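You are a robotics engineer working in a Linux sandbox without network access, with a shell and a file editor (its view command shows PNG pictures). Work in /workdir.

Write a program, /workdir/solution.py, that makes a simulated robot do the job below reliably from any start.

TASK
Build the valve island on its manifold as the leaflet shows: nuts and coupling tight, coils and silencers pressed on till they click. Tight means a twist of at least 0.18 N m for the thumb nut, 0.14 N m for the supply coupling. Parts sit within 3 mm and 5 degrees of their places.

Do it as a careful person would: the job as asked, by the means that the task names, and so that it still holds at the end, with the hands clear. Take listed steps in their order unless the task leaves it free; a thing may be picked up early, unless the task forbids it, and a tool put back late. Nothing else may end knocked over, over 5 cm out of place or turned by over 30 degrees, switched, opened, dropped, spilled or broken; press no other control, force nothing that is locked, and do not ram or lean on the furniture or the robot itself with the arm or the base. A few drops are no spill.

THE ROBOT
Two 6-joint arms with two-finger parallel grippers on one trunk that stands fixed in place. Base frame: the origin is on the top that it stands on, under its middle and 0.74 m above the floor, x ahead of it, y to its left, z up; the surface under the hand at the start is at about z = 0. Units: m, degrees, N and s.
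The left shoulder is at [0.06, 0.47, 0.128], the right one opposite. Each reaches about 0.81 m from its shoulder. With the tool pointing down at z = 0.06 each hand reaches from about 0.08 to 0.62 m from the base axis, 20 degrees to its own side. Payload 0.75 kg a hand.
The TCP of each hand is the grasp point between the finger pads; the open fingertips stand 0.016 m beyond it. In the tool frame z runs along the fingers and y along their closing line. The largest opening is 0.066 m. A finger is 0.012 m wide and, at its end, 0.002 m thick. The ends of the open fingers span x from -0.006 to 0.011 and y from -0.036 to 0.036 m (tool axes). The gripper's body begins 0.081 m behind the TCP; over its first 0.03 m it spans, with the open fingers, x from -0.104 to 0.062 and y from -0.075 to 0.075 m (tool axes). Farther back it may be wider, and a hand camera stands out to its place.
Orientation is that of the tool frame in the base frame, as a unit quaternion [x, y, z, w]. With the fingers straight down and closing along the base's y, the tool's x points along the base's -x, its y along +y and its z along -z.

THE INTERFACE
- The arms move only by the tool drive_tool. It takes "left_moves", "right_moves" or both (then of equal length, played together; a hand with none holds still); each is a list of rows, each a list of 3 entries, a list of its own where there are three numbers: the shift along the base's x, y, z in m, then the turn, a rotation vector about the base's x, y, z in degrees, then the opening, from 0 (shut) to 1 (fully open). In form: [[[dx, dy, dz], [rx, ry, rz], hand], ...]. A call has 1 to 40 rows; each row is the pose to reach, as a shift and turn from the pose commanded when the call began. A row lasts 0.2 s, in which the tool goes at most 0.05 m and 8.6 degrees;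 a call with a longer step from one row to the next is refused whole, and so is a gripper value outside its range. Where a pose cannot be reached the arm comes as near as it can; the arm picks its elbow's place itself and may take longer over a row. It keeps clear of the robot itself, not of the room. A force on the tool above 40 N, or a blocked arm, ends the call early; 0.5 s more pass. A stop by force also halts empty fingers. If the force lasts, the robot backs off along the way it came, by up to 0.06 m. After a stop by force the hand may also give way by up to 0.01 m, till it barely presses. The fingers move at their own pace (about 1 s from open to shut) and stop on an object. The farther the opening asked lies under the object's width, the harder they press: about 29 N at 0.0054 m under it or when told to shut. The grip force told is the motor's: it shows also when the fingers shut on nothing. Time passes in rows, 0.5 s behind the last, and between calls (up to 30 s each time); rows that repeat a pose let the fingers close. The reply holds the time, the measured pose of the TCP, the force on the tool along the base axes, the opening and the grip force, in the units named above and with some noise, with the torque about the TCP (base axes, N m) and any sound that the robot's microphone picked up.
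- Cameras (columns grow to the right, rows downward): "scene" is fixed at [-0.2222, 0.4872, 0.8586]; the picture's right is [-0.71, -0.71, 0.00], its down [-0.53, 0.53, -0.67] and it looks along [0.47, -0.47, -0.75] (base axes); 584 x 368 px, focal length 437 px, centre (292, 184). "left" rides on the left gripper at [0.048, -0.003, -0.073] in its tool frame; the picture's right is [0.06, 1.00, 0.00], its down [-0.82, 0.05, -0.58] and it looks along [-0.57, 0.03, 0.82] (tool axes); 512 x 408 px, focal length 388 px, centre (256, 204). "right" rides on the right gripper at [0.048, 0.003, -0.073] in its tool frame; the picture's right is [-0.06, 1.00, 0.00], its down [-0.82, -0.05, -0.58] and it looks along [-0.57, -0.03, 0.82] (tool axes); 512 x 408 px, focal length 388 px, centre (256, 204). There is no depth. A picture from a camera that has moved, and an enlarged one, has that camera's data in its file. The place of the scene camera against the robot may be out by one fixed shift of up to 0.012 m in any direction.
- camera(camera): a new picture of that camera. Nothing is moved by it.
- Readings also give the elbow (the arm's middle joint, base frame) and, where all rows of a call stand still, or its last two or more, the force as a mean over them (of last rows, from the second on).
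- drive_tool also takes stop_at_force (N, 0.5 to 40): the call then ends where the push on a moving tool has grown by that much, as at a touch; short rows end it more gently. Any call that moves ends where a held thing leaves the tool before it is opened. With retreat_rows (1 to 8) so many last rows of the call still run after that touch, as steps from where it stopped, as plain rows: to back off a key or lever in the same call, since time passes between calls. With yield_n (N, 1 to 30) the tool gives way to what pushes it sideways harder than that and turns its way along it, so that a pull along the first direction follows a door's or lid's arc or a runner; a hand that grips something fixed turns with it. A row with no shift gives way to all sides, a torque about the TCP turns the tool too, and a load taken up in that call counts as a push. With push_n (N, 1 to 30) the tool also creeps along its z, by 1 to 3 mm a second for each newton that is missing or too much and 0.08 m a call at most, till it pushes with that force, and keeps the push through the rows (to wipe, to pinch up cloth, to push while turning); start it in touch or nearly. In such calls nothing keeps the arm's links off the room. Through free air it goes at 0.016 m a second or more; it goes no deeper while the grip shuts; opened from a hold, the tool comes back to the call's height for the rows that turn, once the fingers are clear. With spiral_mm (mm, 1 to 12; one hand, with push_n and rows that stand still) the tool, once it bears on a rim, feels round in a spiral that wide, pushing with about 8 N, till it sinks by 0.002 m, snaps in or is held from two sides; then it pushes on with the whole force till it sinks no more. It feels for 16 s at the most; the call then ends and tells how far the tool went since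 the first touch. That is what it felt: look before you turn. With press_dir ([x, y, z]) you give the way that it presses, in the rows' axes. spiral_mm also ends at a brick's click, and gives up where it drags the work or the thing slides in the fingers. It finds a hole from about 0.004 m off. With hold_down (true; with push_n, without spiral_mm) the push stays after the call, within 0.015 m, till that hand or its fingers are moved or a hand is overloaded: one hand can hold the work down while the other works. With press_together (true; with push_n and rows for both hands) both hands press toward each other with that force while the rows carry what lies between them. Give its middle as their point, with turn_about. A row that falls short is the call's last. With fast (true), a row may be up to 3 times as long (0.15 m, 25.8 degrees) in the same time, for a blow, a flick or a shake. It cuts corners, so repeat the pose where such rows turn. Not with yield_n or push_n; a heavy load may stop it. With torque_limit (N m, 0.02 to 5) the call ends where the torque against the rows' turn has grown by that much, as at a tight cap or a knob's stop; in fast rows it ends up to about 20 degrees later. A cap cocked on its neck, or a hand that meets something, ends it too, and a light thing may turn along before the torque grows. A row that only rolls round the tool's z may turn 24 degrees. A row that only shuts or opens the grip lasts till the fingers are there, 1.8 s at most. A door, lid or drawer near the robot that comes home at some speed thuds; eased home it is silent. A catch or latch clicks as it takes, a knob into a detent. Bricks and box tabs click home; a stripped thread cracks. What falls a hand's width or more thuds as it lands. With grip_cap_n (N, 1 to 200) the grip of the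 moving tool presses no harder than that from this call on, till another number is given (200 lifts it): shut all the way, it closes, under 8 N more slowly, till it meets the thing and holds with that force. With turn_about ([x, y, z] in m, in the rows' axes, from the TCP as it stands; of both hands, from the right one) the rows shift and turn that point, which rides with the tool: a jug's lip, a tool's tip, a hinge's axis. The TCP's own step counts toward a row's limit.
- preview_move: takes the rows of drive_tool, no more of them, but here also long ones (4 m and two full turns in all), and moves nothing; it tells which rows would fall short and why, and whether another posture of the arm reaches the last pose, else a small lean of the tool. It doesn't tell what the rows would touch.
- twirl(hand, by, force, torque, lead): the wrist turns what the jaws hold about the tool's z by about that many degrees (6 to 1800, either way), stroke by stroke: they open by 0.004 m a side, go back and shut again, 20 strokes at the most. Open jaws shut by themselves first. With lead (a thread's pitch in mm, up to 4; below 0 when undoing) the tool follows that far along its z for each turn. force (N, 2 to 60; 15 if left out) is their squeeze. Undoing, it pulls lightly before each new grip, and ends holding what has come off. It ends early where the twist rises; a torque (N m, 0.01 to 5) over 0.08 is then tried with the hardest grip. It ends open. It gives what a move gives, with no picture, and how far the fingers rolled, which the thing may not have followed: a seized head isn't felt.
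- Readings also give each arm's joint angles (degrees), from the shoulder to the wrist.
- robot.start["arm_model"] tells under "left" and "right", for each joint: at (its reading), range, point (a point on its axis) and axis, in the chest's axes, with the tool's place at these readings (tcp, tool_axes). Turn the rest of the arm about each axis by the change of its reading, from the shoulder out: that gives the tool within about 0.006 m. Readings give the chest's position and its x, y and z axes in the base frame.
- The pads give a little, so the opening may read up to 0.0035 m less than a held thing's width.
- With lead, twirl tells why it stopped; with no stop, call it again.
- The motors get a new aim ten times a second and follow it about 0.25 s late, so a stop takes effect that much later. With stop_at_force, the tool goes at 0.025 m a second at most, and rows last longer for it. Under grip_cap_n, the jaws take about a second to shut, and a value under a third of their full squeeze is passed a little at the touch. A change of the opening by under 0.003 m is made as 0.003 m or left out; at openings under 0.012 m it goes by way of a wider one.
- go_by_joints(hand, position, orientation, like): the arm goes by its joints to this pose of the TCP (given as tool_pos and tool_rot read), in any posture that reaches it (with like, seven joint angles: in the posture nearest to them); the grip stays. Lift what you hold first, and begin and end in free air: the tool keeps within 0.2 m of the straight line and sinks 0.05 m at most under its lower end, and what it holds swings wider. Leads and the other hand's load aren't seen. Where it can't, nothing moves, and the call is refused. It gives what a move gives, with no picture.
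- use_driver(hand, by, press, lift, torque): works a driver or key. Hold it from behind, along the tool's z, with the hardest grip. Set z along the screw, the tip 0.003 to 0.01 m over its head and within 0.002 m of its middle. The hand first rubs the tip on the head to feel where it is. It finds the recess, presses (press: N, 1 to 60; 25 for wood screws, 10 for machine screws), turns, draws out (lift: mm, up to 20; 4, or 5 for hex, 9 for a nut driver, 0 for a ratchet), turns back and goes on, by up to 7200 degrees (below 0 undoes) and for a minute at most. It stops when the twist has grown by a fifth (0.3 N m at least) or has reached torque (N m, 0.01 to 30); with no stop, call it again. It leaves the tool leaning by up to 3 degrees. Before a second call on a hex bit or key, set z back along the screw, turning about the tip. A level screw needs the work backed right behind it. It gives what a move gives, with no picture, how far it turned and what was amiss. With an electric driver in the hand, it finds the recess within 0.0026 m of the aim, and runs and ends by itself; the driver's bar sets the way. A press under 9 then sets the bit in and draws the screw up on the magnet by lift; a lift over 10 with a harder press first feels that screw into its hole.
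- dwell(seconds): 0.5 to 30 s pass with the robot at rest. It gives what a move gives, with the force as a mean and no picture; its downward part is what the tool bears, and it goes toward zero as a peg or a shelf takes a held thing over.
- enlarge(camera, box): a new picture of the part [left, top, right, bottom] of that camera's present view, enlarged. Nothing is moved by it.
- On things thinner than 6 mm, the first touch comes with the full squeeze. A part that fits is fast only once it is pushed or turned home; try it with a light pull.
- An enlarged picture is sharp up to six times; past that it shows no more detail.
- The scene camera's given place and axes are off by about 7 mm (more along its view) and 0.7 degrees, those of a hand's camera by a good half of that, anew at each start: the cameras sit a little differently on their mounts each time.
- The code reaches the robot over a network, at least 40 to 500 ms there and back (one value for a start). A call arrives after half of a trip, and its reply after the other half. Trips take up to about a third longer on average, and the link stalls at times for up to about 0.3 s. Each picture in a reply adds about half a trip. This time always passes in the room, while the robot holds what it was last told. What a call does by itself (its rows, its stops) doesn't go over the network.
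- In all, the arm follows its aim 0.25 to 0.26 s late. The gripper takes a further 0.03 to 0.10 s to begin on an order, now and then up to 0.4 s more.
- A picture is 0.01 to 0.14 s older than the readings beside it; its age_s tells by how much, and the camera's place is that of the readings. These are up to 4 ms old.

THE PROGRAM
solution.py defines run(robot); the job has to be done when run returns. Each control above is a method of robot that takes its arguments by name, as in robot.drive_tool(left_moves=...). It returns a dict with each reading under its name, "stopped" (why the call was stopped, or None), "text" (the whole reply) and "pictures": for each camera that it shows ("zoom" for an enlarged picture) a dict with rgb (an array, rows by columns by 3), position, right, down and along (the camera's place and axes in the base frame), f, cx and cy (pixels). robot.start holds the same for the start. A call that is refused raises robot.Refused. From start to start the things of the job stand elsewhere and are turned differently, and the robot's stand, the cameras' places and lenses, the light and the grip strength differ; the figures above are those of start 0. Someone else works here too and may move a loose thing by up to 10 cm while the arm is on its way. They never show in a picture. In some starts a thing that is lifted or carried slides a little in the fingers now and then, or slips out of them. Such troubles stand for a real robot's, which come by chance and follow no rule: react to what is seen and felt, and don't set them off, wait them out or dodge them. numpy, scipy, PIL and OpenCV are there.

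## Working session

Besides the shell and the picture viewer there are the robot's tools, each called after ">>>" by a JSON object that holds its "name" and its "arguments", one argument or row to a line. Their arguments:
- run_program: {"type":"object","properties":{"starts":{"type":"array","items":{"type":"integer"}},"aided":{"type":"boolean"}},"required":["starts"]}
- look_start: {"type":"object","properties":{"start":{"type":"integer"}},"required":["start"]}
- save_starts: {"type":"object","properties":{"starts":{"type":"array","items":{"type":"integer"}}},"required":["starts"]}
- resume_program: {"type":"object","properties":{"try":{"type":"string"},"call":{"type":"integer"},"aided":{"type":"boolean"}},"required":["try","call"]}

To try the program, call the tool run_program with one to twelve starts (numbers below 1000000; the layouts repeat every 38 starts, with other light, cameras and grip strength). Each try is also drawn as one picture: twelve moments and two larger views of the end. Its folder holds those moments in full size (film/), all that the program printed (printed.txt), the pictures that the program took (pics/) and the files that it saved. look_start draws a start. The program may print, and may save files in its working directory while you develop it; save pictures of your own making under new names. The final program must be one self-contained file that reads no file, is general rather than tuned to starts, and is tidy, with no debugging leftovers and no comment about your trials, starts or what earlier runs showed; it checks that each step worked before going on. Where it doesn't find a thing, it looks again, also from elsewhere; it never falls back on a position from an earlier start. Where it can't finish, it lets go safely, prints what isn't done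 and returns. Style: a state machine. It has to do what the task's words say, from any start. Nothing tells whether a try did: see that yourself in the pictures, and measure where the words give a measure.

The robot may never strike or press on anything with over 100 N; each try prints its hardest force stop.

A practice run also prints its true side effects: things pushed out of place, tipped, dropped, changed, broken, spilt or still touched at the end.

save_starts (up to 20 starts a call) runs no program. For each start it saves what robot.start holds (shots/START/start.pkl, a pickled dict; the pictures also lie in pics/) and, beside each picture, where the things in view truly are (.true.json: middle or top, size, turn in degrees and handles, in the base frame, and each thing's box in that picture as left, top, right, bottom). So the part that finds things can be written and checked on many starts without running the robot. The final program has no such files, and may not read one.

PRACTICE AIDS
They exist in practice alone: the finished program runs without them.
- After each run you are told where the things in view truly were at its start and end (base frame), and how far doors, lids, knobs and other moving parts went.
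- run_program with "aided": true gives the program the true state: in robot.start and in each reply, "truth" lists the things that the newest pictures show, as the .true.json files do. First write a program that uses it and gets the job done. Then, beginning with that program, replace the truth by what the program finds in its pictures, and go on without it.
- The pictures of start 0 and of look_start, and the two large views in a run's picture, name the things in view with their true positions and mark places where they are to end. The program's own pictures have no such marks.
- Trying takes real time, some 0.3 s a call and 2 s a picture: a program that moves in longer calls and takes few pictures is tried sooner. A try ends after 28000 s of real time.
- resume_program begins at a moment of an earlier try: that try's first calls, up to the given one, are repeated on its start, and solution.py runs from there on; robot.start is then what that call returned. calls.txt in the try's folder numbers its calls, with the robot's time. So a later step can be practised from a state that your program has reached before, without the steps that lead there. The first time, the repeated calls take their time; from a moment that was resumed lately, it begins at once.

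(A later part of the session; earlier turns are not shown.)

```bash
cd /workdir; ls; wc -l src/* dev/*.py; cat build.sh; ls runs | tail -20
```

```text
build.sh
dev
pics
runs
shots
solution.py
src
start0
    83 src/a_geom.py
   160 src/b_shape.py
   177 src/c_fit.py
    75 src/d_chain.py
   182 src/e_arm.py
   141 src/f_things.py
    60 src/f_zkinds.py
    85 src/g_calib.py
    98 src/h_map.py
   114 src/i_parts.py
   135 src/j_plan.py
    89 src/k_scene.py
   167 src/l_look.py
    54 src/m_moves.py
   167 src/n_hand.py
    30 dev/acc.py
    37 dev/aid.py
    56 dev/ba.py
     9 dev/cr.py
    23 dev/e1.py
    32 dev/e10.py
    18 dev/e11.py
    20 dev/e12.py
    34 dev/e13.py
    67 dev/e14.py
    15 dev/e2.py
    25 dev/e3.py
    27 dev/e4.py
    23 dev/e5.py
    19 dev/e6.py
    26 dev/e7.py
    16 dev/e8.py
    18 dev/e9.py
     9 dev/fingers0.py
    21 dev/hand0.py
    22 dev/hv.py
    23 dev/kin0.py
     9 dev/lg.py
    12 dev/mm.py
    28 dev/models0.py
    52 dev/models1.py
    18 dev/mont.py
    66 dev/off.py
    14 dev/pp.py
    57 dev/shim.py
     2 dev/stats.py
    12 dev/t1.py
    34 dev/t10.py
    31 dev/t11.py
     6 dev/t12.py
    37 dev/t13.py
    20 dev/t14.py
    34 dev/t15.py
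    20 dev/t16.py
    28 dev/t17.py
    13 dev/t18.py
    19 dev/t19.py
    21 dev/t2.py
    15 dev/t20.py
    48 dev/t21.py
    15 dev/t22.py
    13 dev/t23.py
    20 dev/t24.py
    17 dev/t25.py
    15 dev/t26.py
    10 dev/t3.py
    27 dev/t4.py
    12 dev/t5.py
    30 dev/t6.py
    28 dev/t7.py
     9 dev/t8.py
    29 dev/t9.py
    37 dev/util.py
    48 dev/x0.py
  3263 total
#!/bin/bash
# usage: build.sh [experiment file] [snapshot.pkl] -> development build
cd /workdir
{ cat $(ls src/*.py) $1
  if [ -n "$2" ]; then python3 -c "
import base64,zlib;print('import base64,zlib,pickle\nSNAP=pickle.loads(zlib.decompress(base64.b64decode(%r)))'%base64.b64encode(zlib.compress(open('$2','rb').read())))"; else echo "SNAP=None"; fi
  cat dev/shim.py; } > solution.py
python3 -c "import ast;ast.parse(open('solution.py').read())"
014_start0
014_start6
015_start0
015_start38
016_start0
017_start12
017_start13
017_start14
017_start15
017_start6
017_start8
018_start0
018_start12
018_start14
018_start6
019_start12
020_start0
020_start6
021_start0
022_start0
```

```bash
cd /workdir; cat src/a_geom.py src/b_shape.py src/c_fit.py
```

```text
from functools import lru_cache

import cv2
import numpy as np
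from scipy.ndimage import maximum_filter, median_filter
from scipy.optimize import least_squares
from scipy.spatial.transform import Rotation

# ---------------------------------------------------------------------------------------------
# Poses: 4 x 4 matrices. All lengths are in mm, all angles in degrees.
# ---------------------------------------------------------------------------------------------

X, Y, Z = np.eye(3)
RAD = np.pi / 180


def pose(place=(0, 0, 0), turn=(0, 0, 0)):
    """A pose from a place and a rotation vector (or a rotation matrix)."""
    T = np.eye(4)
    turn = np.asarray(turn, float)
    T[:3, :3] = turn if turn.ndim == 2 else cv2.Rodrigues(turn * RAD)[0]
    T[:3, 3] = place
    return T


def shift(x=0.0, y=0.0, z=0.0):
    return pose((x, y, z))


def spin(axis, angle):
    return pose(turn=np.asarray(axis) * angle)


def inv(T):
    return pose(-T[:3, :3].T @ T[:3, 3], T[:3, :3].T)


def apply(T, points):
    """Points moved by a pose, or by each of an array of poses."""
    offset = T[:3, 3] if T.ndim == 2 else T[..., None, :3, 3]
    return np.asarray(points, float) @ np.swapaxes(T[..., :3, :3], -1, -2) + offset


def turn_of(T):
    return Rotation.from_matrix(T[:3, :3]).as_rotvec(degrees=True)


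def twist_of(T):
    return np.r_[T[:3, 3], turn_of(T)]


def from_twist(v):
    return pose(v[:3], v[3:6])


def heading(T, axis=0):
    return np.degrees(np.arctan2(T[1, axis], T[0, axis]))


def wrap(angle, period=360):
    return (angle + period / 2) % period - period / 2


def ramp(value, zero, one):
    return np.clip((value - zero) / (one - zero), 0, 1)


def norm(v):
    return float(np.linalg.norm(v))


def unit(v):
    return v / (np.linalg.norm(v, axis=-1, keepdims=True) + 1e-12)


def angle_between(a, b):
    return float(np.degrees(np.arccos(np.clip(unit(a) @ unit(b), -1, 1))))


def adjoint(T):
    """Turns a twist in T's own frame into the same motion's twist in the outer frame."""
    R = T[:3, :3]
    return np.block([[R, np.cross(T[:3, 3], R.T).T * RAD], [np.zeros((3, 3)), R]])


# ---------------------------------------------------------------------------------------------
# Shapes: points along the edges of a thing, and convex hulls that hide what is behind them.
# ---------------------------------------------------------------------------------------------

# A surface's look: weights of R, G and B that are higher on it than beside it; and whether
# that sign can be trusted (mirroring metal may be lighter or darker than what is around it).
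LOOKS = {
    "black": (-0.33, -0.34, -0.33, 1),
    "white": (0.33, 0.34, 0.33, 1),
    "brass": (0.25, 0.0, -0.95, 1),
    "amber": (0.7, 0.0, -0.7, 1),
    "bore": (-0.7, -0.3, 0.0, 1),
    "blue": (-0.8, -0.2, 0.5, 1),
    "red": (0.6, -0.8, 0.0, 1),
    "metal": (0.33, 0.34, 0.33, 0),
}


def circle(radius, sides=32, phase=0.0):
    a = np.arange(sides) * 2 * np.pi / sides + phase * RAD
    return radius * np.c_[np.cos(a), np.sin(a)]


def rounded(x0, x1, y0, y1, radius=0.0):
    """Outline of a rectangle, counter-clockwise, with rounded corners."""
    corners = [(x1 - radius, y1 - radius), (x0 + radius, y1 - radius),
               (x0 + radius, y0 + radius), (x1 - radius, y0 + radius)]
    if not radius:
        return np.array(corners, float)
    a = np.linspace(0, np.pi / 2, 6)
    return np.vstack([c + radius * np.c_[np.cos(a + k * np.pi / 2), np.sin(a + k * np.pi / 2)]
                      for k, c in enumerate(corners)])


class Shape:
    """Edge points, each with its tangent, its two faces' normals, its outward way and its look."""

    FIELDS = ("point", "tangent", "face_a", "face_b", "out", "look", "length", "rim", "crease")

    def __init__(self, spacing=1.0):
        self.spacing = spacing
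        self.rows = []
        self.spots = []
        self.hulls = []

    def edge(self, p, q, face_a, face_b, out, look, rim, crease):
        if rim or crease:
            count = self.pieces(norm(q - p))
            for s in (np.arange(count) + 0.5) / count:
                self.rows.append((p + s * (q - p), unit(q - p), face_a, face_b, out, LOOKS[look],
                                  norm(q - p) / count, rim, crease))

    def pieces(self, length):
        return max(1, round(length / self.spacing))

    def loft(self, rings, look, at=np.eye(4), rim=1.0, crease=0.3, foot=1.0):
        """A solid through rings of (outline, height). The weights tell how well its edges show:
        rim against the background, crease between two of its faces, foot for its lowest ring."""
        V = np.array([apply(at, np.c_[outline, np.full(len(outline), z)]) for outline, z in rings])
        nxt = np.roll(V, -1, axis=1)
        up = at[:3, 2]
        N = unit(np.cross(nxt[1:] - V[:-1], V[1:] - nxt[:-1]))
        caps = np.broadcast_to(up, (1,) + N.shape[1:])
        bands = np.concatenate([-caps, N, caps])
        for k in range(len(V)):
            for i in range(V.shape[1]):
                pairs = [(V[k, i], nxt[k, i], bands[k, i], bands[k + 1, i], foot if k == 0 else 1)]
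                if k < len(N):
                    pairs.append((V[k, i], V[k + 1, i], N[k, i - 1], N[k, i], 1))
                for p, q, a, b, weight in pairs:
                    self.edge(p, q, a, b, unit(a + b), look, rim * weight, crease * weight * (a @ b < 0.87))
        for k in range(len(N)):
            if rings[k + 1][1] > rings[k][1]:
                normals = np.vstack([N[k], -up, up])
                self.hull(normals, np.vstack([V[k], V[k + 1]]))
        layers = np.concatenate([V[:1].mean(1, keepdims=True) + 0 * V[:1], V, V[-1:].mean(1, keepdims=True) + 0 * V[:1]])
        for low, high, normals in zip(layers, layers[1:], bands):
            for a, b, c, d, normal in zip(low, np.roll(low, -1, 0), high, np.roll(high, -1, 0), normals):
                self.face(a, b, c, d, normal, look)
        return self

    def face(self, a, b, c, d, normal, look):
        """Spots on the face between the edges a-b and c-d, each with the area it stands for."""
        across, along = (int(max(norm(p), norm(q)) / (5 * self.spacing)) + 1 for p, q in ((b - a, d - c), (c - a, d - b)))
        for s in (np.arange(across) + 0.5) / across:
            for t in (np.arange(along) + 0.5) / along:
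                low, high = a + s * (b - a), c + s * (d - c)
                area = norm(np.cross((1 - t) * (b - a) + t * (d - c), high - low)) / (across * along)
                self.spots.append((*(low + t * (high - low)), *normal, area, list(LOOKS).index(look)))

    def hull(self, normals, corners):
        middle = (corners.max(0) + corners.min(0)) / 2
        self.hulls.append((normals, (corners @ normals.T).max(0), middle,
                           np.linalg.norm(corners - middle, axis=1).max(), corners))

    def prism(self, outline, z0, z1, look, **options):
        return self.loft([(outline, z0), (outline, z1)], look, **options)

    def lathe(self, profile, look, sides=24, **options):
        return self.loft([(circle(r, sides), z) for r, z in profile], look, **options)

    def patch(self, outline, z, look, at=np.eye(4), weight=1.0):
        """A hole or mark on a face that looks along z."""
        V = apply(at, np.c_[outline, np.full(len(outline), z)])
        up = at[:3, 2]
        for p, q in zip(V, np.roll(V, -1, axis=0)):
            self.edge(p, q, up, up, unit(np.cross(q - p, up)), look, 0, weight)
        return self

    def band(self, outline, z, look, at=np.eye(4), weight=1.0):
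        """The line round a solid below which it has this look."""
        V = apply(at, np.c_[outline, np.full(len(outline), z)])
        up = at[:3, 2]
        for p, q in zip(V, np.roll(V, -1, axis=0)):
            side = unit(np.cross(q - p, up))
            self.edge(p, q, side, side, up, look, 0, weight)
        return self

    def done(self):
        for name, column in zip(self.FIELDS, zip(*self.rows)):
            setattr(self, name, np.array(column, float))
        self.corners = np.vstack([h[4] for h in self.hulls])
        self.middle = (self.corners.max(0) + self.corners.min(0)) / 2
        self.radius = np.linalg.norm(self.corners - self.middle, axis=1).max()
        self.spots = np.array(self.spots)
        points = np.vstack([self.corners, self.point, self.spots[:, :3]])
        self.probes = points[np.unique(np.round(points / (3 * self.spacing)), axis=0, return_index=True)[1]]
        return self

    def hides(self, eye, points, margin):
        """Which points (in the shape's frame) the shape, grown by margin, hides from the eye."""
        hidden = np.zeros(len(points), bool)
        rays = points - eye
        ways = unit(rays)
        for normals, offsets, middle, radius, _ in self.hulls:
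            to = middle - eye
            near = np.flatnonzero((to @ to - (ways @ to) ** 2 < (radius + abs(margin)) ** 2) & ~hidden)
            if len(near):
                rate = rays[near] @ normals.T
                rate[np.abs(rate) < 1e-9] = 1e-9
                t = (offsets + margin - normals @ eye) / rate
                enter = np.where(rate < 0, t, 0).max(1)
                leave = np.where(rate > 0, t, 1).min(1)
                hidden[near] = np.maximum(enter, 0) < np.minimum(leave, 1)
        return hidden


def joined(pieces):
    """One shape out of (shape, pose) pieces."""
    whole = Shape()
    for shape, T in pieces:
        R = T[:3, :3].T
        whole.rows += zip(apply(T, shape.point), shape.tangent @ R, shape.face_a @ R, shape.face_b @ R, shape.out @ R,
                          shape.look, shape.length, shape.rim, shape.crease)
        whole.spots += list(np.c_[apply(T, shape.spots[:, :3]), shape.spots[:, 3:6] @ R, shape.spots[:, 6:]])
        for normals, _, _, _, corners in shape.hulls:
            whole.hull(normals @ R, apply(T, corners))
    return whole.done()


# ---------------------------------------------------------------------------------------------
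# Pictures, and fitting a shape's pose to the edges in them.
# ---------------------------------------------------------------------------------------------

class View:
    """A picture with its camera's pose (x right, y down, z along) in some frame."""

    def __init__(self, picture, camera):
        self.rgb = np.asarray(picture["rgb"])
        self.f = float(picture["f"])
        self.centre = np.array([picture["cx"], picture["cy"]], float) - 0.5
        self.size = np.array(self.rgb.shape[1::-1])
        self.camera = camera
        level = np.percentile(self.rgb[::4, ::4].mean(2), 70)
        self.gain = 120 / np.clip(level, 60, 160)
        self.blurs = {}

    def blurred(self, sigma):
        if sigma not in self.blurs:
            self.blurs[sigma] = cv2.GaussianBlur(self.rgb.astype(np.float32) * self.gain, (0, 0), sigma)
        return self.blurs[sigma]

    def project(self, points):
        """Pixels and depths of points."""
        c = apply(inv(self.camera), points)
        depth = c[..., 2]
        return self.centre + self.f * c[..., :2] / np.maximum(depth, 1)[..., None], depth

    def inside(self, pixels, border=0):
        return np.all((pixels >= border) & (pixels <= self.size - 1 - border), axis=-1)

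    def rays(self, pixels):
        d = (np.asarray(pixels, float) - self.centre) / self.f
        return np.concatenate([d, np.ones_like(d[..., :1])], -1) @ self.camera[:3, :3].T

    def on_level(self, pixels, z):
        """Where the rays through these pixels meet the level z."""
        d = self.rays(pixels)
        eye = self.camera[:3, 3]
        return eye + d * ((z - eye[2]) / np.minimum(d[..., 2], -1e-3))[..., None]

    def sample(self, pixels, sigma):
        flat = pixels.astype(np.float32).reshape(len(pixels), -1, 2)
        values = cv2.remap(self.blurred(sigma), flat, None, cv2.INTER_LINEAR, borderMode=cv2.BORDER_REPLICATE)
        return values.reshape(pixels.shape[:-1] + (3,))


class Contour:
    """The edge points of a shape at a pose that a view should show."""

    def __init__(self, shape, T, view, blockers=(), most=700):
        eye = apply(inv(T), view.camera[:3, 3])
        to_eye = unit(eye - shape.point)
        a, b = (np.einsum("ij,ij->i", to_eye, n) for n in (shape.face_a, shape.face_b))
        is_rim = (a > 0) != (b > 0)
        weight = np.where(is_rim, shape.rim, shape.crease * (np.minimum(a, b) > 0.1))
        index = np.flatnonzero(weight > 0)
        pixels, depth = view.project(apply(T, shape.point[index]))
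        index = index[view.inside(pixels, 3) & (depth > 20)]
        index = index[~shape.hides(eye, shape.point[index], -0.12)]
        for other, other_pose, margin in blockers:
            back = inv(other_pose)
            index = index[~other.hides(apply(back, view.camera[:3, 3]), apply(back @ T, shape.point[index]), margin)]
        thinning = max(1.0, len(index) / most)
        index = index[(np.arange(0, len(index) - 0.5, thinning)).astype(int)]
        self.index, self.view = index, view
        self.point = shape.point[index]
        self.pixels, depth = view.project(apply(T, self.point))
        along = (view.project(apply(T, self.point + 0.1 * shape.tangent[index]))[0] - self.pixels) / 0.1
        out = view.project(apply(T, self.point + 0.1 * shape.out[index]))[0] - self.pixels
        self.along = unit(along)
        self.normal = self.along[:, ::-1] * [1, -1]
        self.normal *= np.where(np.einsum("ij,ij->i", self.normal, out) < 0, -1, 1)[:, None]
        self.scale = view.f / depth
        # How many independent pieces of edge each point stands for.
        self.weight = weight[index] * np.minimum(shape.length[index] * thinning * np.linalg.norm(along, axis=1) / 5, 1.5)
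        self.look = shape.look[index].copy()
        plain = ~is_rim[index] & (np.einsum("ij,ij->i", shape.face_a[index], shape.face_b[index]) < 0.99)
        self.look[plain] = LOOKS["metal"]

    def response(self, pixels, sigma):
        """How much like its edge the picture is (0 to 1) at pixels, an array (point, place, 2)."""
        step = self.normal[:, None] * sigma
        drop = self.view.sample(pixels - step, sigma) - self.view.sample(pixels + step, sigma)
        value = np.einsum("ijk,ik->ij", drop, self.look[:, :3])
        value = np.where(self.look[:, 3:] > 0, np.maximum(value, 0), np.abs(value))
        return value / (value + 14)

    def peaks(self, reach, count=3):
        """The strongest edges within reach (mm) along each normal: offsets (pixels) and strengths."""
        span = float(np.clip(reach * np.median(self.scale), 2.5, 60))
        sigma = 1.0 if span < 12 else 1.6 if span < 30 else 2.5
        s = np.arange(-span - sigma, span + 1.01 * sigma, sigma / 2)
        line = self.pixels[:, None] + s[:, None] * self.normal[:, None]
        r = self.response(line, sigma)
        raw = r / (1 - r)
        left, mid, right = raw[:, :-2], raw[:, 1:-1], raw[:, 2:]
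        strength = np.where((mid > left) & (mid >= right), r[:, 1:-1], 0)
        fine = (right - left) / (2 * np.maximum(2 * mid - left - right, 1e-6))
        offsets = s[1:-1] + np.clip(fine, -0.5, 0.5) * sigma / 2
        best = np.argsort(-strength, axis=1)[:, :count]
        return np.take_along_axis(offsets, best, 1), np.take_along_axis(strength, best, 1)

    def jacobian(self, T):
        """Pixels along the normals for a twist of the shape in its own frame."""
        to_camera = inv(self.view.camera) @ T
        c = apply(to_camera, self.point)
        across = np.einsum("ij,ij->i", self.normal, c[:, :2]) / c[:, 2]
        g = (np.c_[self.normal, -across] * (self.view.f / c[:, 2:])) @ to_camera[:3, :3]
        return np.c_[g, np.cross(self.point, g) * RAD]

    def moved(self, T):
        return np.einsum("ij,ij->i", self.view.project(apply(T, self.point))[0] - self.pixels, self.normal)


def match(offsets, strengths, at, width):
    """Each point's likely edge and how sure that is, when it now lies at `at` along its normal."""
    gap = offsets - at[:, None]
    w = strengths ** 2 * np.exp(-0.5 * (gap / width[:, None]) ** 2)
    total = w.sum(1)
    return (w * gap).sum(1) / (total + 1e-9), total / (total + 0.06)


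class Fit:
    """A fitted pose, its information matrix (for twists in its own frame) and the share of its
    edges that the pictures bear out."""

    def __init__(self, T, information, quality, amount):
        self.T, self.information, self.quality, self.amount = T, information, quality, amount


def belief(spread):
    """The information matrix for these standard deviations of a twist."""
    return np.diag(1 / np.asarray(spread, float) ** 2)


def fit(shape, T, views, prior, blockers=(), reaches=(2.5, 1.2, 0.6), start=None):
    """Moves the shape onto the edges in the views. T is expected, with the information `prior`."""
    expected = T
    T = T if start is None else start
    result = Fit(T, np.zeros((6, 6)), 0.0, 0.0)
    for reach in reaches:
        contours = [c for c in (Contour(shape, T, view, blockers) for view in views) if len(c.index) > 3]
        if not contours:
            break
        edges = [c.peaks(reach) for c in contours]
        for narrowing in (0.6, 0.45, 0.33, 0.25, 0.25):
            H, g, found, total = np.zeros((6, 6)), np.zeros(6), 0.0, 0.0
            for c, (offsets, strengths) in zip(contours, edges):
                width = np.maximum(narrowing * reach * c.scale, 0.8)
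                gap, sure = match(offsets, strengths, c.moved(T), width)
                J = c.jacobian(T)
                w = c.weight * sure / (1 + (0.12 * c.scale) ** 2)
                H += (J.T * w) @ J
                g += (J.T * w) @ gap
                found += c.weight @ sure
                total += c.weight.sum()
            T = T @ from_twist(np.linalg.solve(H + prior, g + prior @ twist_of(inv(T) @ expected)))
        result = Fit(T, H, found / total, found)
    return result


def search(shape, T, view, blockers, span, step):
    """Slides the shape across the view, keeping its height: the best pose, and how well it shows."""
    c = Contour(shape, T, view, blockers, most=200)
    if len(c.index) < 10:
        return T, 0.0
    scale = np.median(c.scale)
    offsets = np.arange(-span, span + step / 2, step) * scale
    shifts = np.array(np.meshgrid(offsets, offsets)).reshape(2, -1).T
    response = c.response(c.pixels[:, None] + shifts, max(1.0, round(1.2 * step * scale) / 2))
    scores = (c.weight * np.where(c.look[:, 3] > 0, 1, 0.5)) @ (response - 0.2)
    middle = apply(T, c.point.mean(0))
    place = view.on_level(view.project(middle)[0] + shifts[np.argmax(scores)], middle[2])
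    return pose(place - middle) @ T, scores.max()
```

```bash
cd /workdir; cat src/d_chain.py src/e_arm.py src/f_things.py src/f_zkinds.py
```

```text
# ---------------------------------------------------------------------------------------------
# The arm's chain: waist, shoulder, elbow, forearm roll, wrist pitch, wrist roll.
# ---------------------------------------------------------------------------------------------

JOINTS = [0, 1, 3, 4, 5, 6]


def about(axis, angle):
    """Rotation matrices about a coordinate axis (0, 1, 2) for an array of angles."""
    c, s = np.cos(np.multiply(angle, RAD)), np.sin(np.multiply(angle, RAD))
    R = np.zeros(np.shape(angle) + (3, 3))
    i, j = (axis + 1) % 3, (axis + 2) % 3
    R[..., axis, axis] = 1
    R[..., i, i], R[..., i, j], R[..., j, i], R[..., j, j] = c, -s, s, c
    return R


class Chain:
    """Forward and inverse kinematics for arrays of joint angles, measured from the arm model."""

    def __init__(self, model, chest):
        at = np.array(model["at"])[JOINTS]
        point = (np.array(model["point"])[JOINTS] + chest) * 1000
        self.range = np.array(model["range"])[JOINTS]
        self.range[4, 0] = 10    # the wrist stays bent down, clear of its straight posture
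        self.hand = np.sign(model["axis"][0][2])
        self.shoulder = point[1]
        self.upper = norm(point[2] - point[1])
        self.fore = norm(point[4] - point[2])
        self.tool = norm((np.array(model["tcp"]) + chest) * 1000 - point[4])
        self.crank = angle_between(point[2] - point[1], Z) - at[1]

    def links(self, q):
        """The elbow's and the wrist's places, the forearm's axes and the tool's pose."""
        q = np.asarray(q, float)
        waist = about(2, self.hand * q[..., 0])
        elbow = self.shoulder + self.upper * (waist @ about(1, q[..., 1] + self.crank))[..., 2]
        fore = waist @ about(1, q[..., 1] + q[..., 2]) @ about(2, self.hand * q[..., 3])
        wrist = elbow + self.fore * fore[..., 2]
        T = np.zeros(q.shape[:-1] + (4, 4))
        T[..., :3, :3] = fore @ about(1, q[..., 4]) @ about(2, self.hand * q[..., 5])
        T[..., :3, 3] = wrist + self.tool * T[..., :3, 2]
        T[..., 3, 3] = 1
        return elbow, wrist, fore, T

    def forward(self, q):
        return self.links(q)[3]

    def inverse(self, T):
        """Joint angles with the elbow up and the wrist bent down; out of reach the elbow is NaN."""
        v = T[..., :3, 3] - self.tool * T[..., :3, 2] - self.shoulder
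        waist = np.degrees(np.arctan2(v[..., 1], v[..., 0]))
        reach = np.linalg.norm(v, axis=-1)
        cosine = (reach ** 2 - self.upper ** 2 - self.fore ** 2) / (2 * self.upper * self.fore)
        bend = np.arccos(np.clip(cosine, -1, 1))
        lean = np.arccos(v[..., 2] / reach) - np.arctan2(self.fore * np.sin(bend), self.upper + self.fore * np.cos(bend))
        shoulder = np.degrees(lean) - self.crank
        elbow = np.degrees(bend) + self.crank
        R = np.swapaxes(about(2, waist) @ about(1, shoulder + elbow), -1, -2) @ T[..., :3, :3]
        roll = np.degrees(np.arctan2(R[..., 1, 2], R[..., 0, 2]))
        pitch = np.degrees(np.arccos(np.clip(R[..., 2, 2], -1, 1)))
        twist = np.degrees(np.arctan2(R[..., 2, 1], -R[..., 2, 0]))
        elbow = np.where(cosine > 1, np.nan, elbow)
        return np.stack([self.hand * waist, shoulder, elbow, self.hand * roll, pitch, self.hand * twist], -1)

    def spare_reach(self, T):
        return self.upper + self.fore - np.linalg.norm(T[..., :3, 3] - self.tool * T[..., :3, 2] - self.shoulder, axis=-1)

    def jacobian(self, q):
        """The tool's shift and turn (base axes) for a degree of each joint."""
        T = self.forward(np.vstack([q, q + 0.01 * np.eye(6)]))
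        turns = Rotation.from_matrix(T[1:, :3, :3] @ T[0, :3, :3].T).as_rotvec(degrees=True)
        return np.c_[T[1:, :3, 3] - T[0, :3, 3], turns].T / 0.01


# ---------------------------------------------------------------------------------------------
# Moving an arm. Its joints stick within a band round their command, so each move leads them by
# that slack and then takes the lead back, which leaves them at rest where they are wanted.
# ---------------------------------------------------------------------------------------------

DOWN = spin(Y, 180)
OPEN = 66.0
STIFFNESS = np.array([43, 265, 227, 10, 37, 10]) * RAD    # N m for a degree of each joint


def pose_in(reply, name):
    return pose(np.multiply(reply[name + "_tool_pos"], 1000),
                Rotation.from_quat(reply[name + "_tool_rot"]).as_matrix())


def camera_in(picture):
    axes = np.c_[picture["right"], picture["down"], picture["along"]]
    return pose(np.multiply(picture["position"], 1000), Rotation.from_matrix(axes).as_matrix())


class Arm:
    """One arm with its hand and camera. Joint angles q are as read; poses are the true ones."""

    def __init__(self, robot, name):
        self.robot, self.name = robot, name
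        start = robot.start
        model = start["arm_model"][name]
        self.chain = Chain(model, np.array(start["chest position"]))
        self.q = np.array(model["at"])[JOINTS]
        self.given_mount = inv(self.chain.forward(self.q)) @ camera_in(start["pictures"][name])
        self.mount = self.given_mount
        self.offset = np.zeros(6)
        self.drift = np.eye(4)    # what the last close look added to the calibration
        self.lag = np.zeros(6)
        self.opening = OPEN
        self.read(start)

    def read(self, reply):
        q = np.array(reply[self.name + "_joint angles"])[JOINTS]
        T, near = pose_in(reply, self.name), self.chain.forward(q)
        weights = 1 / np.array([0.1, 0.1, 0.1, 0.06, 0.06, 0.06])
        gap = np.r_[T[:3, 3] - near[:3, 3], turn_of(T @ inv(near))]
        A = np.vstack([self.chain.jacobian(q) * weights[:, None], np.eye(6) / 0.04])
        self.q = q + np.linalg.lstsq(A, np.r_[gap * weights, np.zeros(6)], rcond=None)[0]
        self.width = 1000 * reply[self.name + "_gripper_width"]
        self.force = np.array(reply.get(self.name + "_mean force", reply[self.name + "_force"]))
        self.twist = np.array(reply[self.name + "_torque"]) @ T[:3, 2]
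        self.reply = reply

    def tool_at(self, q):
        return self.drift @ self.chain.forward(q + self.offset)

    @property
    def tool(self):
        return self.tool_at(self.q)

    def joints_for(self, T):
        q = self.chain.inverse(inv(self.drift) @ T) - self.offset
        q[..., 5] = wrap(q[..., 5])
        return q

    def stretch(self, q):
        return np.linalg.norm((self.chain.links(q)[1] - self.chain.shoulder)[..., :2], axis=-1) - 450

    def slack(self, q):
        return np.array([0.17, 1.12, 0.47, 0.19, 0.26, 0.2]) + np.multiply.outer(self.stretch(q), [0, 0.0019, 0, 0, 0, 0])

    def sag(self, q):
        return np.array([0, -1.25, -0.3, 0, 0, 0]) + np.multiply.outer(self.stretch(q), [0, -0.003, 0, 0, 0, 0])

    def path(self, q0, q1, step=40.0, turn=8.0):
        """Joint angles from q0 to q1 along which the tool swings evenly round the waist."""
        def between(s):
            q = q0 + np.multiply.outer(s, q1 - q0)
            T = self.tool_at(q)
            ends = self.tool_at(np.array([q0, q1]))[:, :3, 3] - self.chain.shoulder
            radius, bearing, height = (np.interp(s, [0, 1], v) for v in (
                np.hypot(ends[:, 0], ends[:, 1]), np.unwrap(np.arctan2(ends[:, 1], ends[:, 0])), ends[:, 2]))
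            T[:, :3, 3] = self.chain.shoulder + np.c_[radius * np.cos(bearing), radius * np.sin(bearing), height]
            even = self.joints_for(T)
            even[:, 5] = q[:, 5] + wrap(even[:, 5] - q[:, 5])
            return np.where(np.isnan(even).any(1, keepdims=True), q, even)

        T = self.tool_at(between(np.linspace(0, 1, 9)))
        length = np.linalg.norm(np.diff(T[:, :3, 3], axis=0), axis=1).sum()
        swing = sum(norm(turn_of(b @ inv(a))) for a, b in zip(T, T[1:]))
        count = int(max(1, np.ceil(length / step), np.ceil(swing / turn)))
        steps = np.ones(count) if count < 3 else np.r_[0.35, 0.7, np.ones(count - 2), 0.7, 0.35]
        return between(np.r_[0, np.cumsum(steps)] / steps.sum())

    def play(self, aims, **options):
        """Commands the joints through these angles; tells why that was stopped, if it was."""
        aims = np.vstack([self.q + self.lag, aims])
        poses = list(self.chain.forward(aims + self.sag(aims)))
        track = poses[:1]
        for a, b in zip(poses, poses[1:]):
            gap, turn = b[:3, 3] - a[:3, 3], turn_of(b @ inv(a))
            count = int(max(norm(gap) / 49.5, norm(turn) / 8.5)) + 1
            track += [pose(a[:3, 3] + gap * s, pose(turn=turn * s)[:3, :3] @ a[:3, :3])
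                      for s in np.arange(1, count + 1) / count]
        for first in range(0, len(track) - 1, 40):
            base = track[first]
            rows = [[((T[:3, 3] - base[:3, 3]) / 1000).tolist(), turn_of(T @ inv(base)).tolist(), self.opening / OPEN]
                    for T in track[first + 1:first + 41]]
            self.read(self.robot.drive_tool(**{self.name + "_moves": rows}, **options))
            if self.reply["stopped"]:
                self.lag = -self.sag(self.q)
                return self.reply["stopped"]
        self.lag = aims[-1] - self.q
        return None

    def follow(self, path, hold=1, free=True, **options):
        """Follows a path of joint angles that begins where the arm is, and comes to rest."""
        moves = np.diff(path, axis=0)
        ways = np.zeros_like(moves)
        for i, move in enumerate(moves):
            ways[i] = np.where(np.abs(move) > 0.015, np.sign(move), ways[i - 1])
        led = path + np.vstack([ways[:1], ways]) * self.slack(path)
        stop = self.play(np.vstack([led] + [led[-1]] * hold + [path[-1]]), **options)
        if free and not stop:
            self.lag = np.zeros(6)
        return stop

    def go(self, T, step=40.0, **options):
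        return self.follow(self.path(self.q, self.joints_for(T), step), **options)

    def step(self, change, **options):
        """Moves single joints a little; the others stay stuck where they are."""
        return self.follow(np.array([self.q, self.q + change]), **options)

    def nudge(self, point, goal, facing):
        """Brings a point of the tool over a goal, and turns the tool about the upright by `facing`,
        by the wrist's joints alone."""
        J = self.chain.jacobian(self.q + self.offset)[:, 3:]
        here = apply(self.tool, point)
        rows = np.vstack([(J[:3] + np.cross(J[3:].T * RAD, here - self.tool[:3, 3]).T)[:2], J[5]])
        change = np.linalg.solve(rows.T @ rows + 0.02 * np.eye(3), rows.T @ np.r_[(goal - here)[:2], facing])
        return self.step(np.r_[0, 0, 0, np.where(np.abs(change) > 0.1, 0.8 * change, 0)])

    def dip(self, depth, **options):
        """Lowers the tool a little by the shoulder alone."""
        return self.step(np.eye(6)[1] * -depth / self.chain.jacobian(self.q + self.offset)[2, 1], **options)

    def lead_for(self, force):
        """How far the joints' aims must lead them for the tool to press straight down with a force."""
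        torques = -force * self.chain.jacobian(self.q + self.offset)[2] / RAD / 1000
        return torques / STIFFNESS + self.slack(self.q) * np.clip(torques / 0.5, -1, 1)

    def push(self, force, posture=None, rows=4):
        """Presses straight down, from where the tool is or from a posture near it; below 0 it pulls."""
        aim = (self.q if posture is None else posture) + self.lead_for(force)
        return self.play(np.linspace(self.q + self.lag, aim, rows + 1)[np.r_[1:rows + 1, rows]])

    def roll(self, angle, pace=8.2, **options):
        """Rolls the wrist about the tool's z, leaving the other joints' aims as they are."""
        shares = np.linspace(0, 1, int(abs(angle) / pace) + 2)[1:]
        return self.play(self.q + self.lag + np.outer(shares, np.eye(6)[5] * self.chain.hand * angle), **options)

    def grip(self, opening, **options):
        self.opening = float(np.clip(opening, 0, OPEN))
        return self.play([self.q + self.lag], **options)

    def view_of(self, picture):
        """The picture as a view; its camera's pose is also the finest reading of the joints."""
        self.q = self.chain.inverse(camera_in(picture) @ inv(self.given_mount))
        view = View(picture, self.tool @ self.mount)
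        view.arm, view.q, view.width = self, self.q, self.width
        return view

    def look(self):
        return self.view_of(self.robot.camera(camera=self.name)["pictures"][self.name])

    def enlarge(self, view, points, border=1.25):
        """An enlarged picture of these points, from where the view was taken."""
        pixels = np.clip(view.project(points)[0], 0, view.size)
        low, high = pixels.min(0), pixels.max(0)
        size = view.size * np.clip(border * ((high - low) / view.size).max(), 1 / 6, 1)
        corner = np.clip((low + high - size) / 2, 0, view.size - size)
        box = [int(round(v)) for v in (*corner, *(corner + size))]
        return self.view_of(self.robot.enlarge(camera=self.name, box=box)["pictures"]["zoom"])


# ---------------------------------------------------------------------------------------------
# The things. The manifold's x runs from its supply end along the stations, its y to the rear.
# A part's frame lies in its underside and is parallel to the manifold's when it is fitted.
# ---------------------------------------------------------------------------------------------

DECK = 44.0
STATIONS = [(-57, 0), (-19, 0), (19, 0), (57, 0)]
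STUDS = [(-98, -18), (98, -18)]
EXHAUSTS = [(-98, 25), (98, 25)]
SUPPLY = (-140, 4)
PLATE = (-185, 145, -51.8, 55.8)
BLOCK = (-162.1, 122.1, -36.1, 40.1)
STEP, HEAD, STEM_Y, STEM_TOP, STUD_TOP, BAR_HEIGHT = 22.0, 34.0, 11.0, 60.0, 42.0, 10.0


def manifold_shape():
    s = Shape()
    s.prism(rounded(*PLATE, 6), 0, 12.4, "black", crease=0.1, rim=0.6, foot=0.3)
    s.loft([(rounded(*BLOCK), 12.4), (rounded(*BLOCK), DECK - 1.2), (rounded(*np.add(BLOCK, [1.2, -1.2] * 2)), DECK)],
           "metal", rim=0.5, crease=0.15, foot=0.3)

    def pin(x, y, radius, tip, height, chamfer, bore):
        at = shift(x, y, DECK)
        s.lathe([(radius, 0), (radius, height - chamfer), (tip, height)], "brass", at=at, crease=0, foot=0)
        s.patch(circle(bore, 16), height, "bore", at=at)

    for x, _ in STATIONS:
        pin(x, -14, 4.35, 2.64, 8, 2.4, 2.14)
        pin(x, 14, 2.83, 1.09, 8, 2.4, 0.7)
        s.lathe([(6.2, 0), (6.2, 3.3)], "blue", at=shift(x + 6, BLOCK[2], DECK - 17.5) @ spin(X, 90), crease=0, foot=0)
    for x, y in EXHAUSTS:
        pin(x, y, 4.88, 3.12, 10, 2.5, 2.4)
    pin(*SUPPLY, 5.86, 4.64, 9.3, 1.5, 3.26)
    for x, y in STUDS:
        at = shift(x, y, DECK)
        s.prism(circle(6.2, 6), 0, 20, "metal", at=at, rim=0.5, foot=0.5, crease=0.2)
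        s.lathe([(3.7, 20), (3.7, STUD_TOP - 2), (2.9, STUD_TOP)], "metal", at=at, rim=0.4, crease=0, foot=0)
    for x in (-175, 135):
        for y in (-42, 46):
            s.lathe([(4.3, 0), (4.3, 3.5), (3.5, 4.6)], "white", at=shift(x, y, 12.4), crease=0, rim=0.5)
    return s.done()


def valve_shape(look):
    s = Shape()
    s.prism(rounded(-12, 12, -27, 27, 1.5), 0, STEP, look, foot=0.5)
    s.prism(rounded(-12, 12, -7, 27, 1.5), STEP, HEAD, "black", foot=0)
    s.band(rounded(-12.05, 12.05, -7.05, 27.05, 1.5), STEP, "white", weight=0.7)
    s.lathe([(4.5, HEAD), (4.5, STEM_TOP - 3.2), (2.7, STEM_TOP)], "metal", at=shift(y=STEM_Y), foot=0, crease=0.5, rim=0.6)
    return s.done()


def blank_shape():
    s = Shape()
    s.prism(rounded(-12, 12, -27, 27, 1.5), 0, STEP, "black", foot=0.5, crease=0.15)
    s.prism(rounded(-12, 12, 4, 27, 1.5), STEP, 30, "black", foot=0, crease=0.15)
    return s.done()


def bar_shape():
    s = Shape(2)
    s.prism(rounded(-110, 110, -8, 8, 4.5), 0, BAR_HEIGHT, "blue", foot=0.4, crease=0.15)
    for x, _ in STUDS:
        s.patch(circle(4.65, 16), BAR_HEIGHT, "black", at=shift(x), weight=2)
    return s.done()


def nut_shape():
    s = Shape()
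    s.lathe([(6.5, 0), (6.5, 4)], "brass", foot=0.6)
    s.lathe([(12.7, 4), (12.7, 15)], "brass", sides=30, foot=0.6)
    for height, at in ((15, np.eye(4)), (0, spin(X, 180))):
        s.patch(circle(4.45, 24), height, "bore", at=at, weight=3)
    return s.done()


def coil_shape():
    s = Shape()
    s.prism(rounded(-12, 12, -14, 14.5, 3.3), 0, 28, "black", foot=0.5)
    s.prism(rounded(-10, 10, 15, 27, 1.5), 1.2, 19.2, "amber", foot=0.7, crease=0.1)
    s.patch(circle(2.4, 16), 19.4, "red", at=shift(y=21))
    for height, at in ((28, np.eye(4)), (0, spin(X, 180))):
        s.patch(circle(5.2, 24), height, "black", at=at)
    return s.done()


def silencer_shape():
    s = Shape()
    s.lathe([(9.45, 0), (9.45, 10.8)], "black", crease=0.1)
    s.lathe([(9.55, 10.8), (8, 37), (6, 39)], "amber", crease=0.1, foot=0)
    s.band(circle(9.6, 24), 10.8, "bore")
    return s.done()


def coupling_shape():
    s = Shape()
    s.loft([(circle(r, 6), z) for r, z in ((12.6, 0), (13.55, 1), (13.55, 14.8), (12.6, 15.8))], "metal", crease=0.5)
    s.lathe([(7.8, 15.8), (7.8, 19.1)], "metal", foot=0, crease=0.2)
    s.lathe([(5.8, 19.1), (5.8, 26), (4.5, 27), (4.5, 29), (5.8, 30), (5.8, 31), (4.3, 37)], "metal", foot=0, crease=0.2)
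    s.patch(circle(3.26, 16), 37, "black")
    s.patch(circle(5.9, 6), 0, "black", at=spin(X, 180))
    return s.done()


@lru_cache(maxsize=None)
def fingers(opening):
    """The fingers in the tool's frame."""
    s = Shape(1.5)
    for side in (1, -1):
        def ring(x0, x1, inner, outer):
            return rounded(x0, x1, *sorted((side * (opening / 2 + inner), side * (opening / 2 + outer))))
        s.loft([(ring(-20.2, 18.2, 4.94, 23.17), -34.8), (ring(-1.8, 8.2, -0.27, 1.03), 15.2)], "black", crease=0, foot=0)
        s.loft([(ring(-26, 31, 5, 29), -62), (ring(-20.2, 18.2, 4.94, 23.17), -34.8)], "black", rim=0, crease=0)
    return s.done()


def wrist_shape():
    """The gripper's rail, its two cameras and the wrist, in the tool's frame."""
    s = Shape(4)
    s.prism(rounded(-26, 26, -62, 62), -81, -62, "black")
    s.prism(rounded(-26, 26, -77, 77), -112, -81, "black")
    s.prism(rounded(26, 64, -14, 14), -100, -74, "black")
    s.prism(rounded(-110, -26, -30, 30), -150, -98, "black")
    return s.lathe([(42, -240), (42, -112)], "black", sides=8).done()


def leaflet_shape():
    """The leaflet on its stand; the frame lies in the middle of its front foot."""
    s = Shape(4).loft([(rounded(-210, 210, 0, 8), 0), (rounded(-210, 210, 132, 145), 265)], "white", crease=0)
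    return s.prism(rounded(-210, 210, 0, 193), 0, 3, "white", crease=0).done()


MANIFOLD = manifold_shape()
WRIST = wrist_shape()
LEAFLET = leaflet_shape()
MAST = (Shape(4).lathe([(60, 0), (60, 42), (46, 44), (46, 100)], "metal", sides=12)
        .loft([(circle(30, 8), 100), (circle(30, 8) - (120, 0), 700)], "metal").done())
ARM_STAND = (Shape(4).prism(circle(112, 16), 0, 24, "black").prism(rounded(-230, 0, -45, 45), 0, 40, "black")
             .lathe([(70, 24), (70, 80), (52, 90), (52, 170)], "black", sides=12).done())


# ---------------------------------------------------------------------------------------------
# The kinds of parts: how each can lie and how it can be gripped.
# ---------------------------------------------------------------------------------------------

TIP = 15.2
TILTS = [0, 180] + [side * tilt for tilt in (15, 30, 42, 48, 60, 75, 90, 105, 120, 132, 138, 150, 165) for side in (1, -1)]


def grips(centre, closing, width, depth, cost=0.0, tilts=TILTS, pad=3.0):
    """Grips (tool's pose, width, cost) round a centre, with the fingertips `depth` beyond it."""
    down = -Z if abs(closing[2]) < 0.5 else Y
    return [(pose(centre, np.c_[np.cross(y, down), y, down]) @ spin(Y, tilt) @ shift(-pad, 0, depth - TIP), width, cost)
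            for y in (closing, -closing) for tilt in tilts]


def round_grips(height, width, depth, step, first=0, cost=0.0, **options):
    return [grip for angle in range(first, 180, step)
            for grip in grips((0, 0, height), spin(Z, angle)[:3, 0], width, depth, cost, **options)]


def resting(shape, turn):
    """The shape, turned so, on the table with its middle over the origin."""
    T = turn @ pose(-shape.middle)
    return shift(z=-apply(T, shape.corners)[:, 2].min()) @ T


class Kind:
    """A kind of part. It looks the same again after a turn by `period` degrees; `fixing` tells how
    it is made fast; `rests` are the turns in which it can lie."""

    def __init__(self, name, shape, period, fixing, seating_tilt, rests, ways_to_grip):
        self.name, self.shape, self.period, self.fixing, self.seating_tilt = name, shape, period, fixing, seating_tilt
        self.round = period < 90
        self.rests = [resting(shape, turn) for turn in rests]
        self.grips, self.widths, self.grip_costs = (np.array(column) for column in zip(*ways_to_grip))


UPRIGHT = np.eye(4)
SLANTS = TILTS[2:]
VALVE_GRIPS = grips((0, 4, 25), X, 24, 7) + grips((0, 0, 13), Y, 54, 6, cost=0.3)
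BLANK_GRIPS = grips((0, 2, 17), X, 24, 5) + grips((0, 0, 13), Y, 54, 6, cost=0.3)
# The bar is held with its shorter end away from the camera, where the camera sees that end's hole.
BAR_GRIPS = [grip for x in (-19, 19) for grip in grips((x, 0, 6), Y, 16, 3.5, tilts=[0, 180, 12, -12]) if inv(grip[0])[0, 3] > 0]
# What is screwed on is held on the wrist's axis.
NUT_GRIPS = round_grips(10, 25.4, 5, 30, tilts=[0], pad=0) + round_grips(9.5, 25.4, 4.5, 30, tilts=TILTS[1:])
COUPLING_GRIPS = [grip for first, width, cost in ((30, 23.5, 0), (0, 27, 1)) for grip in
                  round_grips(11, width, 5, 60, first, cost, tilts=[0], pad=0) + round_grips(9, width, 5, 60, first, cost, tilts=SLANTS)]
SILENCER_GRIPS = round_grips(26, 17.4, 6, 30, tilts=TILTS[:4]) + round_grips(20, 18, 4.5, 30, tilts=TILTS[4:])

SILVER = Kind("silver valve", valve_shape("white"), 360, "set", 30, [UPRIGHT], VALVE_GRIPS)
RED = Kind("red valve", valve_shape("red"), 360, "set", 30, [UPRIGHT], VALVE_GRIPS)
BLANK = Kind("blanking block", blank_shape(), 360, "set", 30, [UPRIGHT], BLANK_GRIPS)
BAR = Kind("clamp bar", bar_shape(), 180, "set", 15, [UPRIGHT], BAR_GRIPS)
NUT = Kind("thumb nut", nut_shape(), 12, "screw", 0, [UPRIGHT], NUT_GRIPS)
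COIL = Kind("coil", coil_shape(), 360, "snap", 15, [UPRIGHT], grips((0, 0, 20), X, 24, 6))
SILENCER = Kind("silencer", silencer_shape(), 15, "snap", 0, [spin(Y, 93.4), UPRIGHT], SILENCER_GRIPS)
COUPLING = Kind("supply coupling", coupling_shape(), 60, "screw", 0, [spin(Y, 90) @ spin(Z, 30), spin(Y, 90), UPRIGHT], COUPLING_GRIPS)
SMALL_KINDS = [SILVER, RED, BLANK, NUT, COIL, SILENCER, COUPLING]
```

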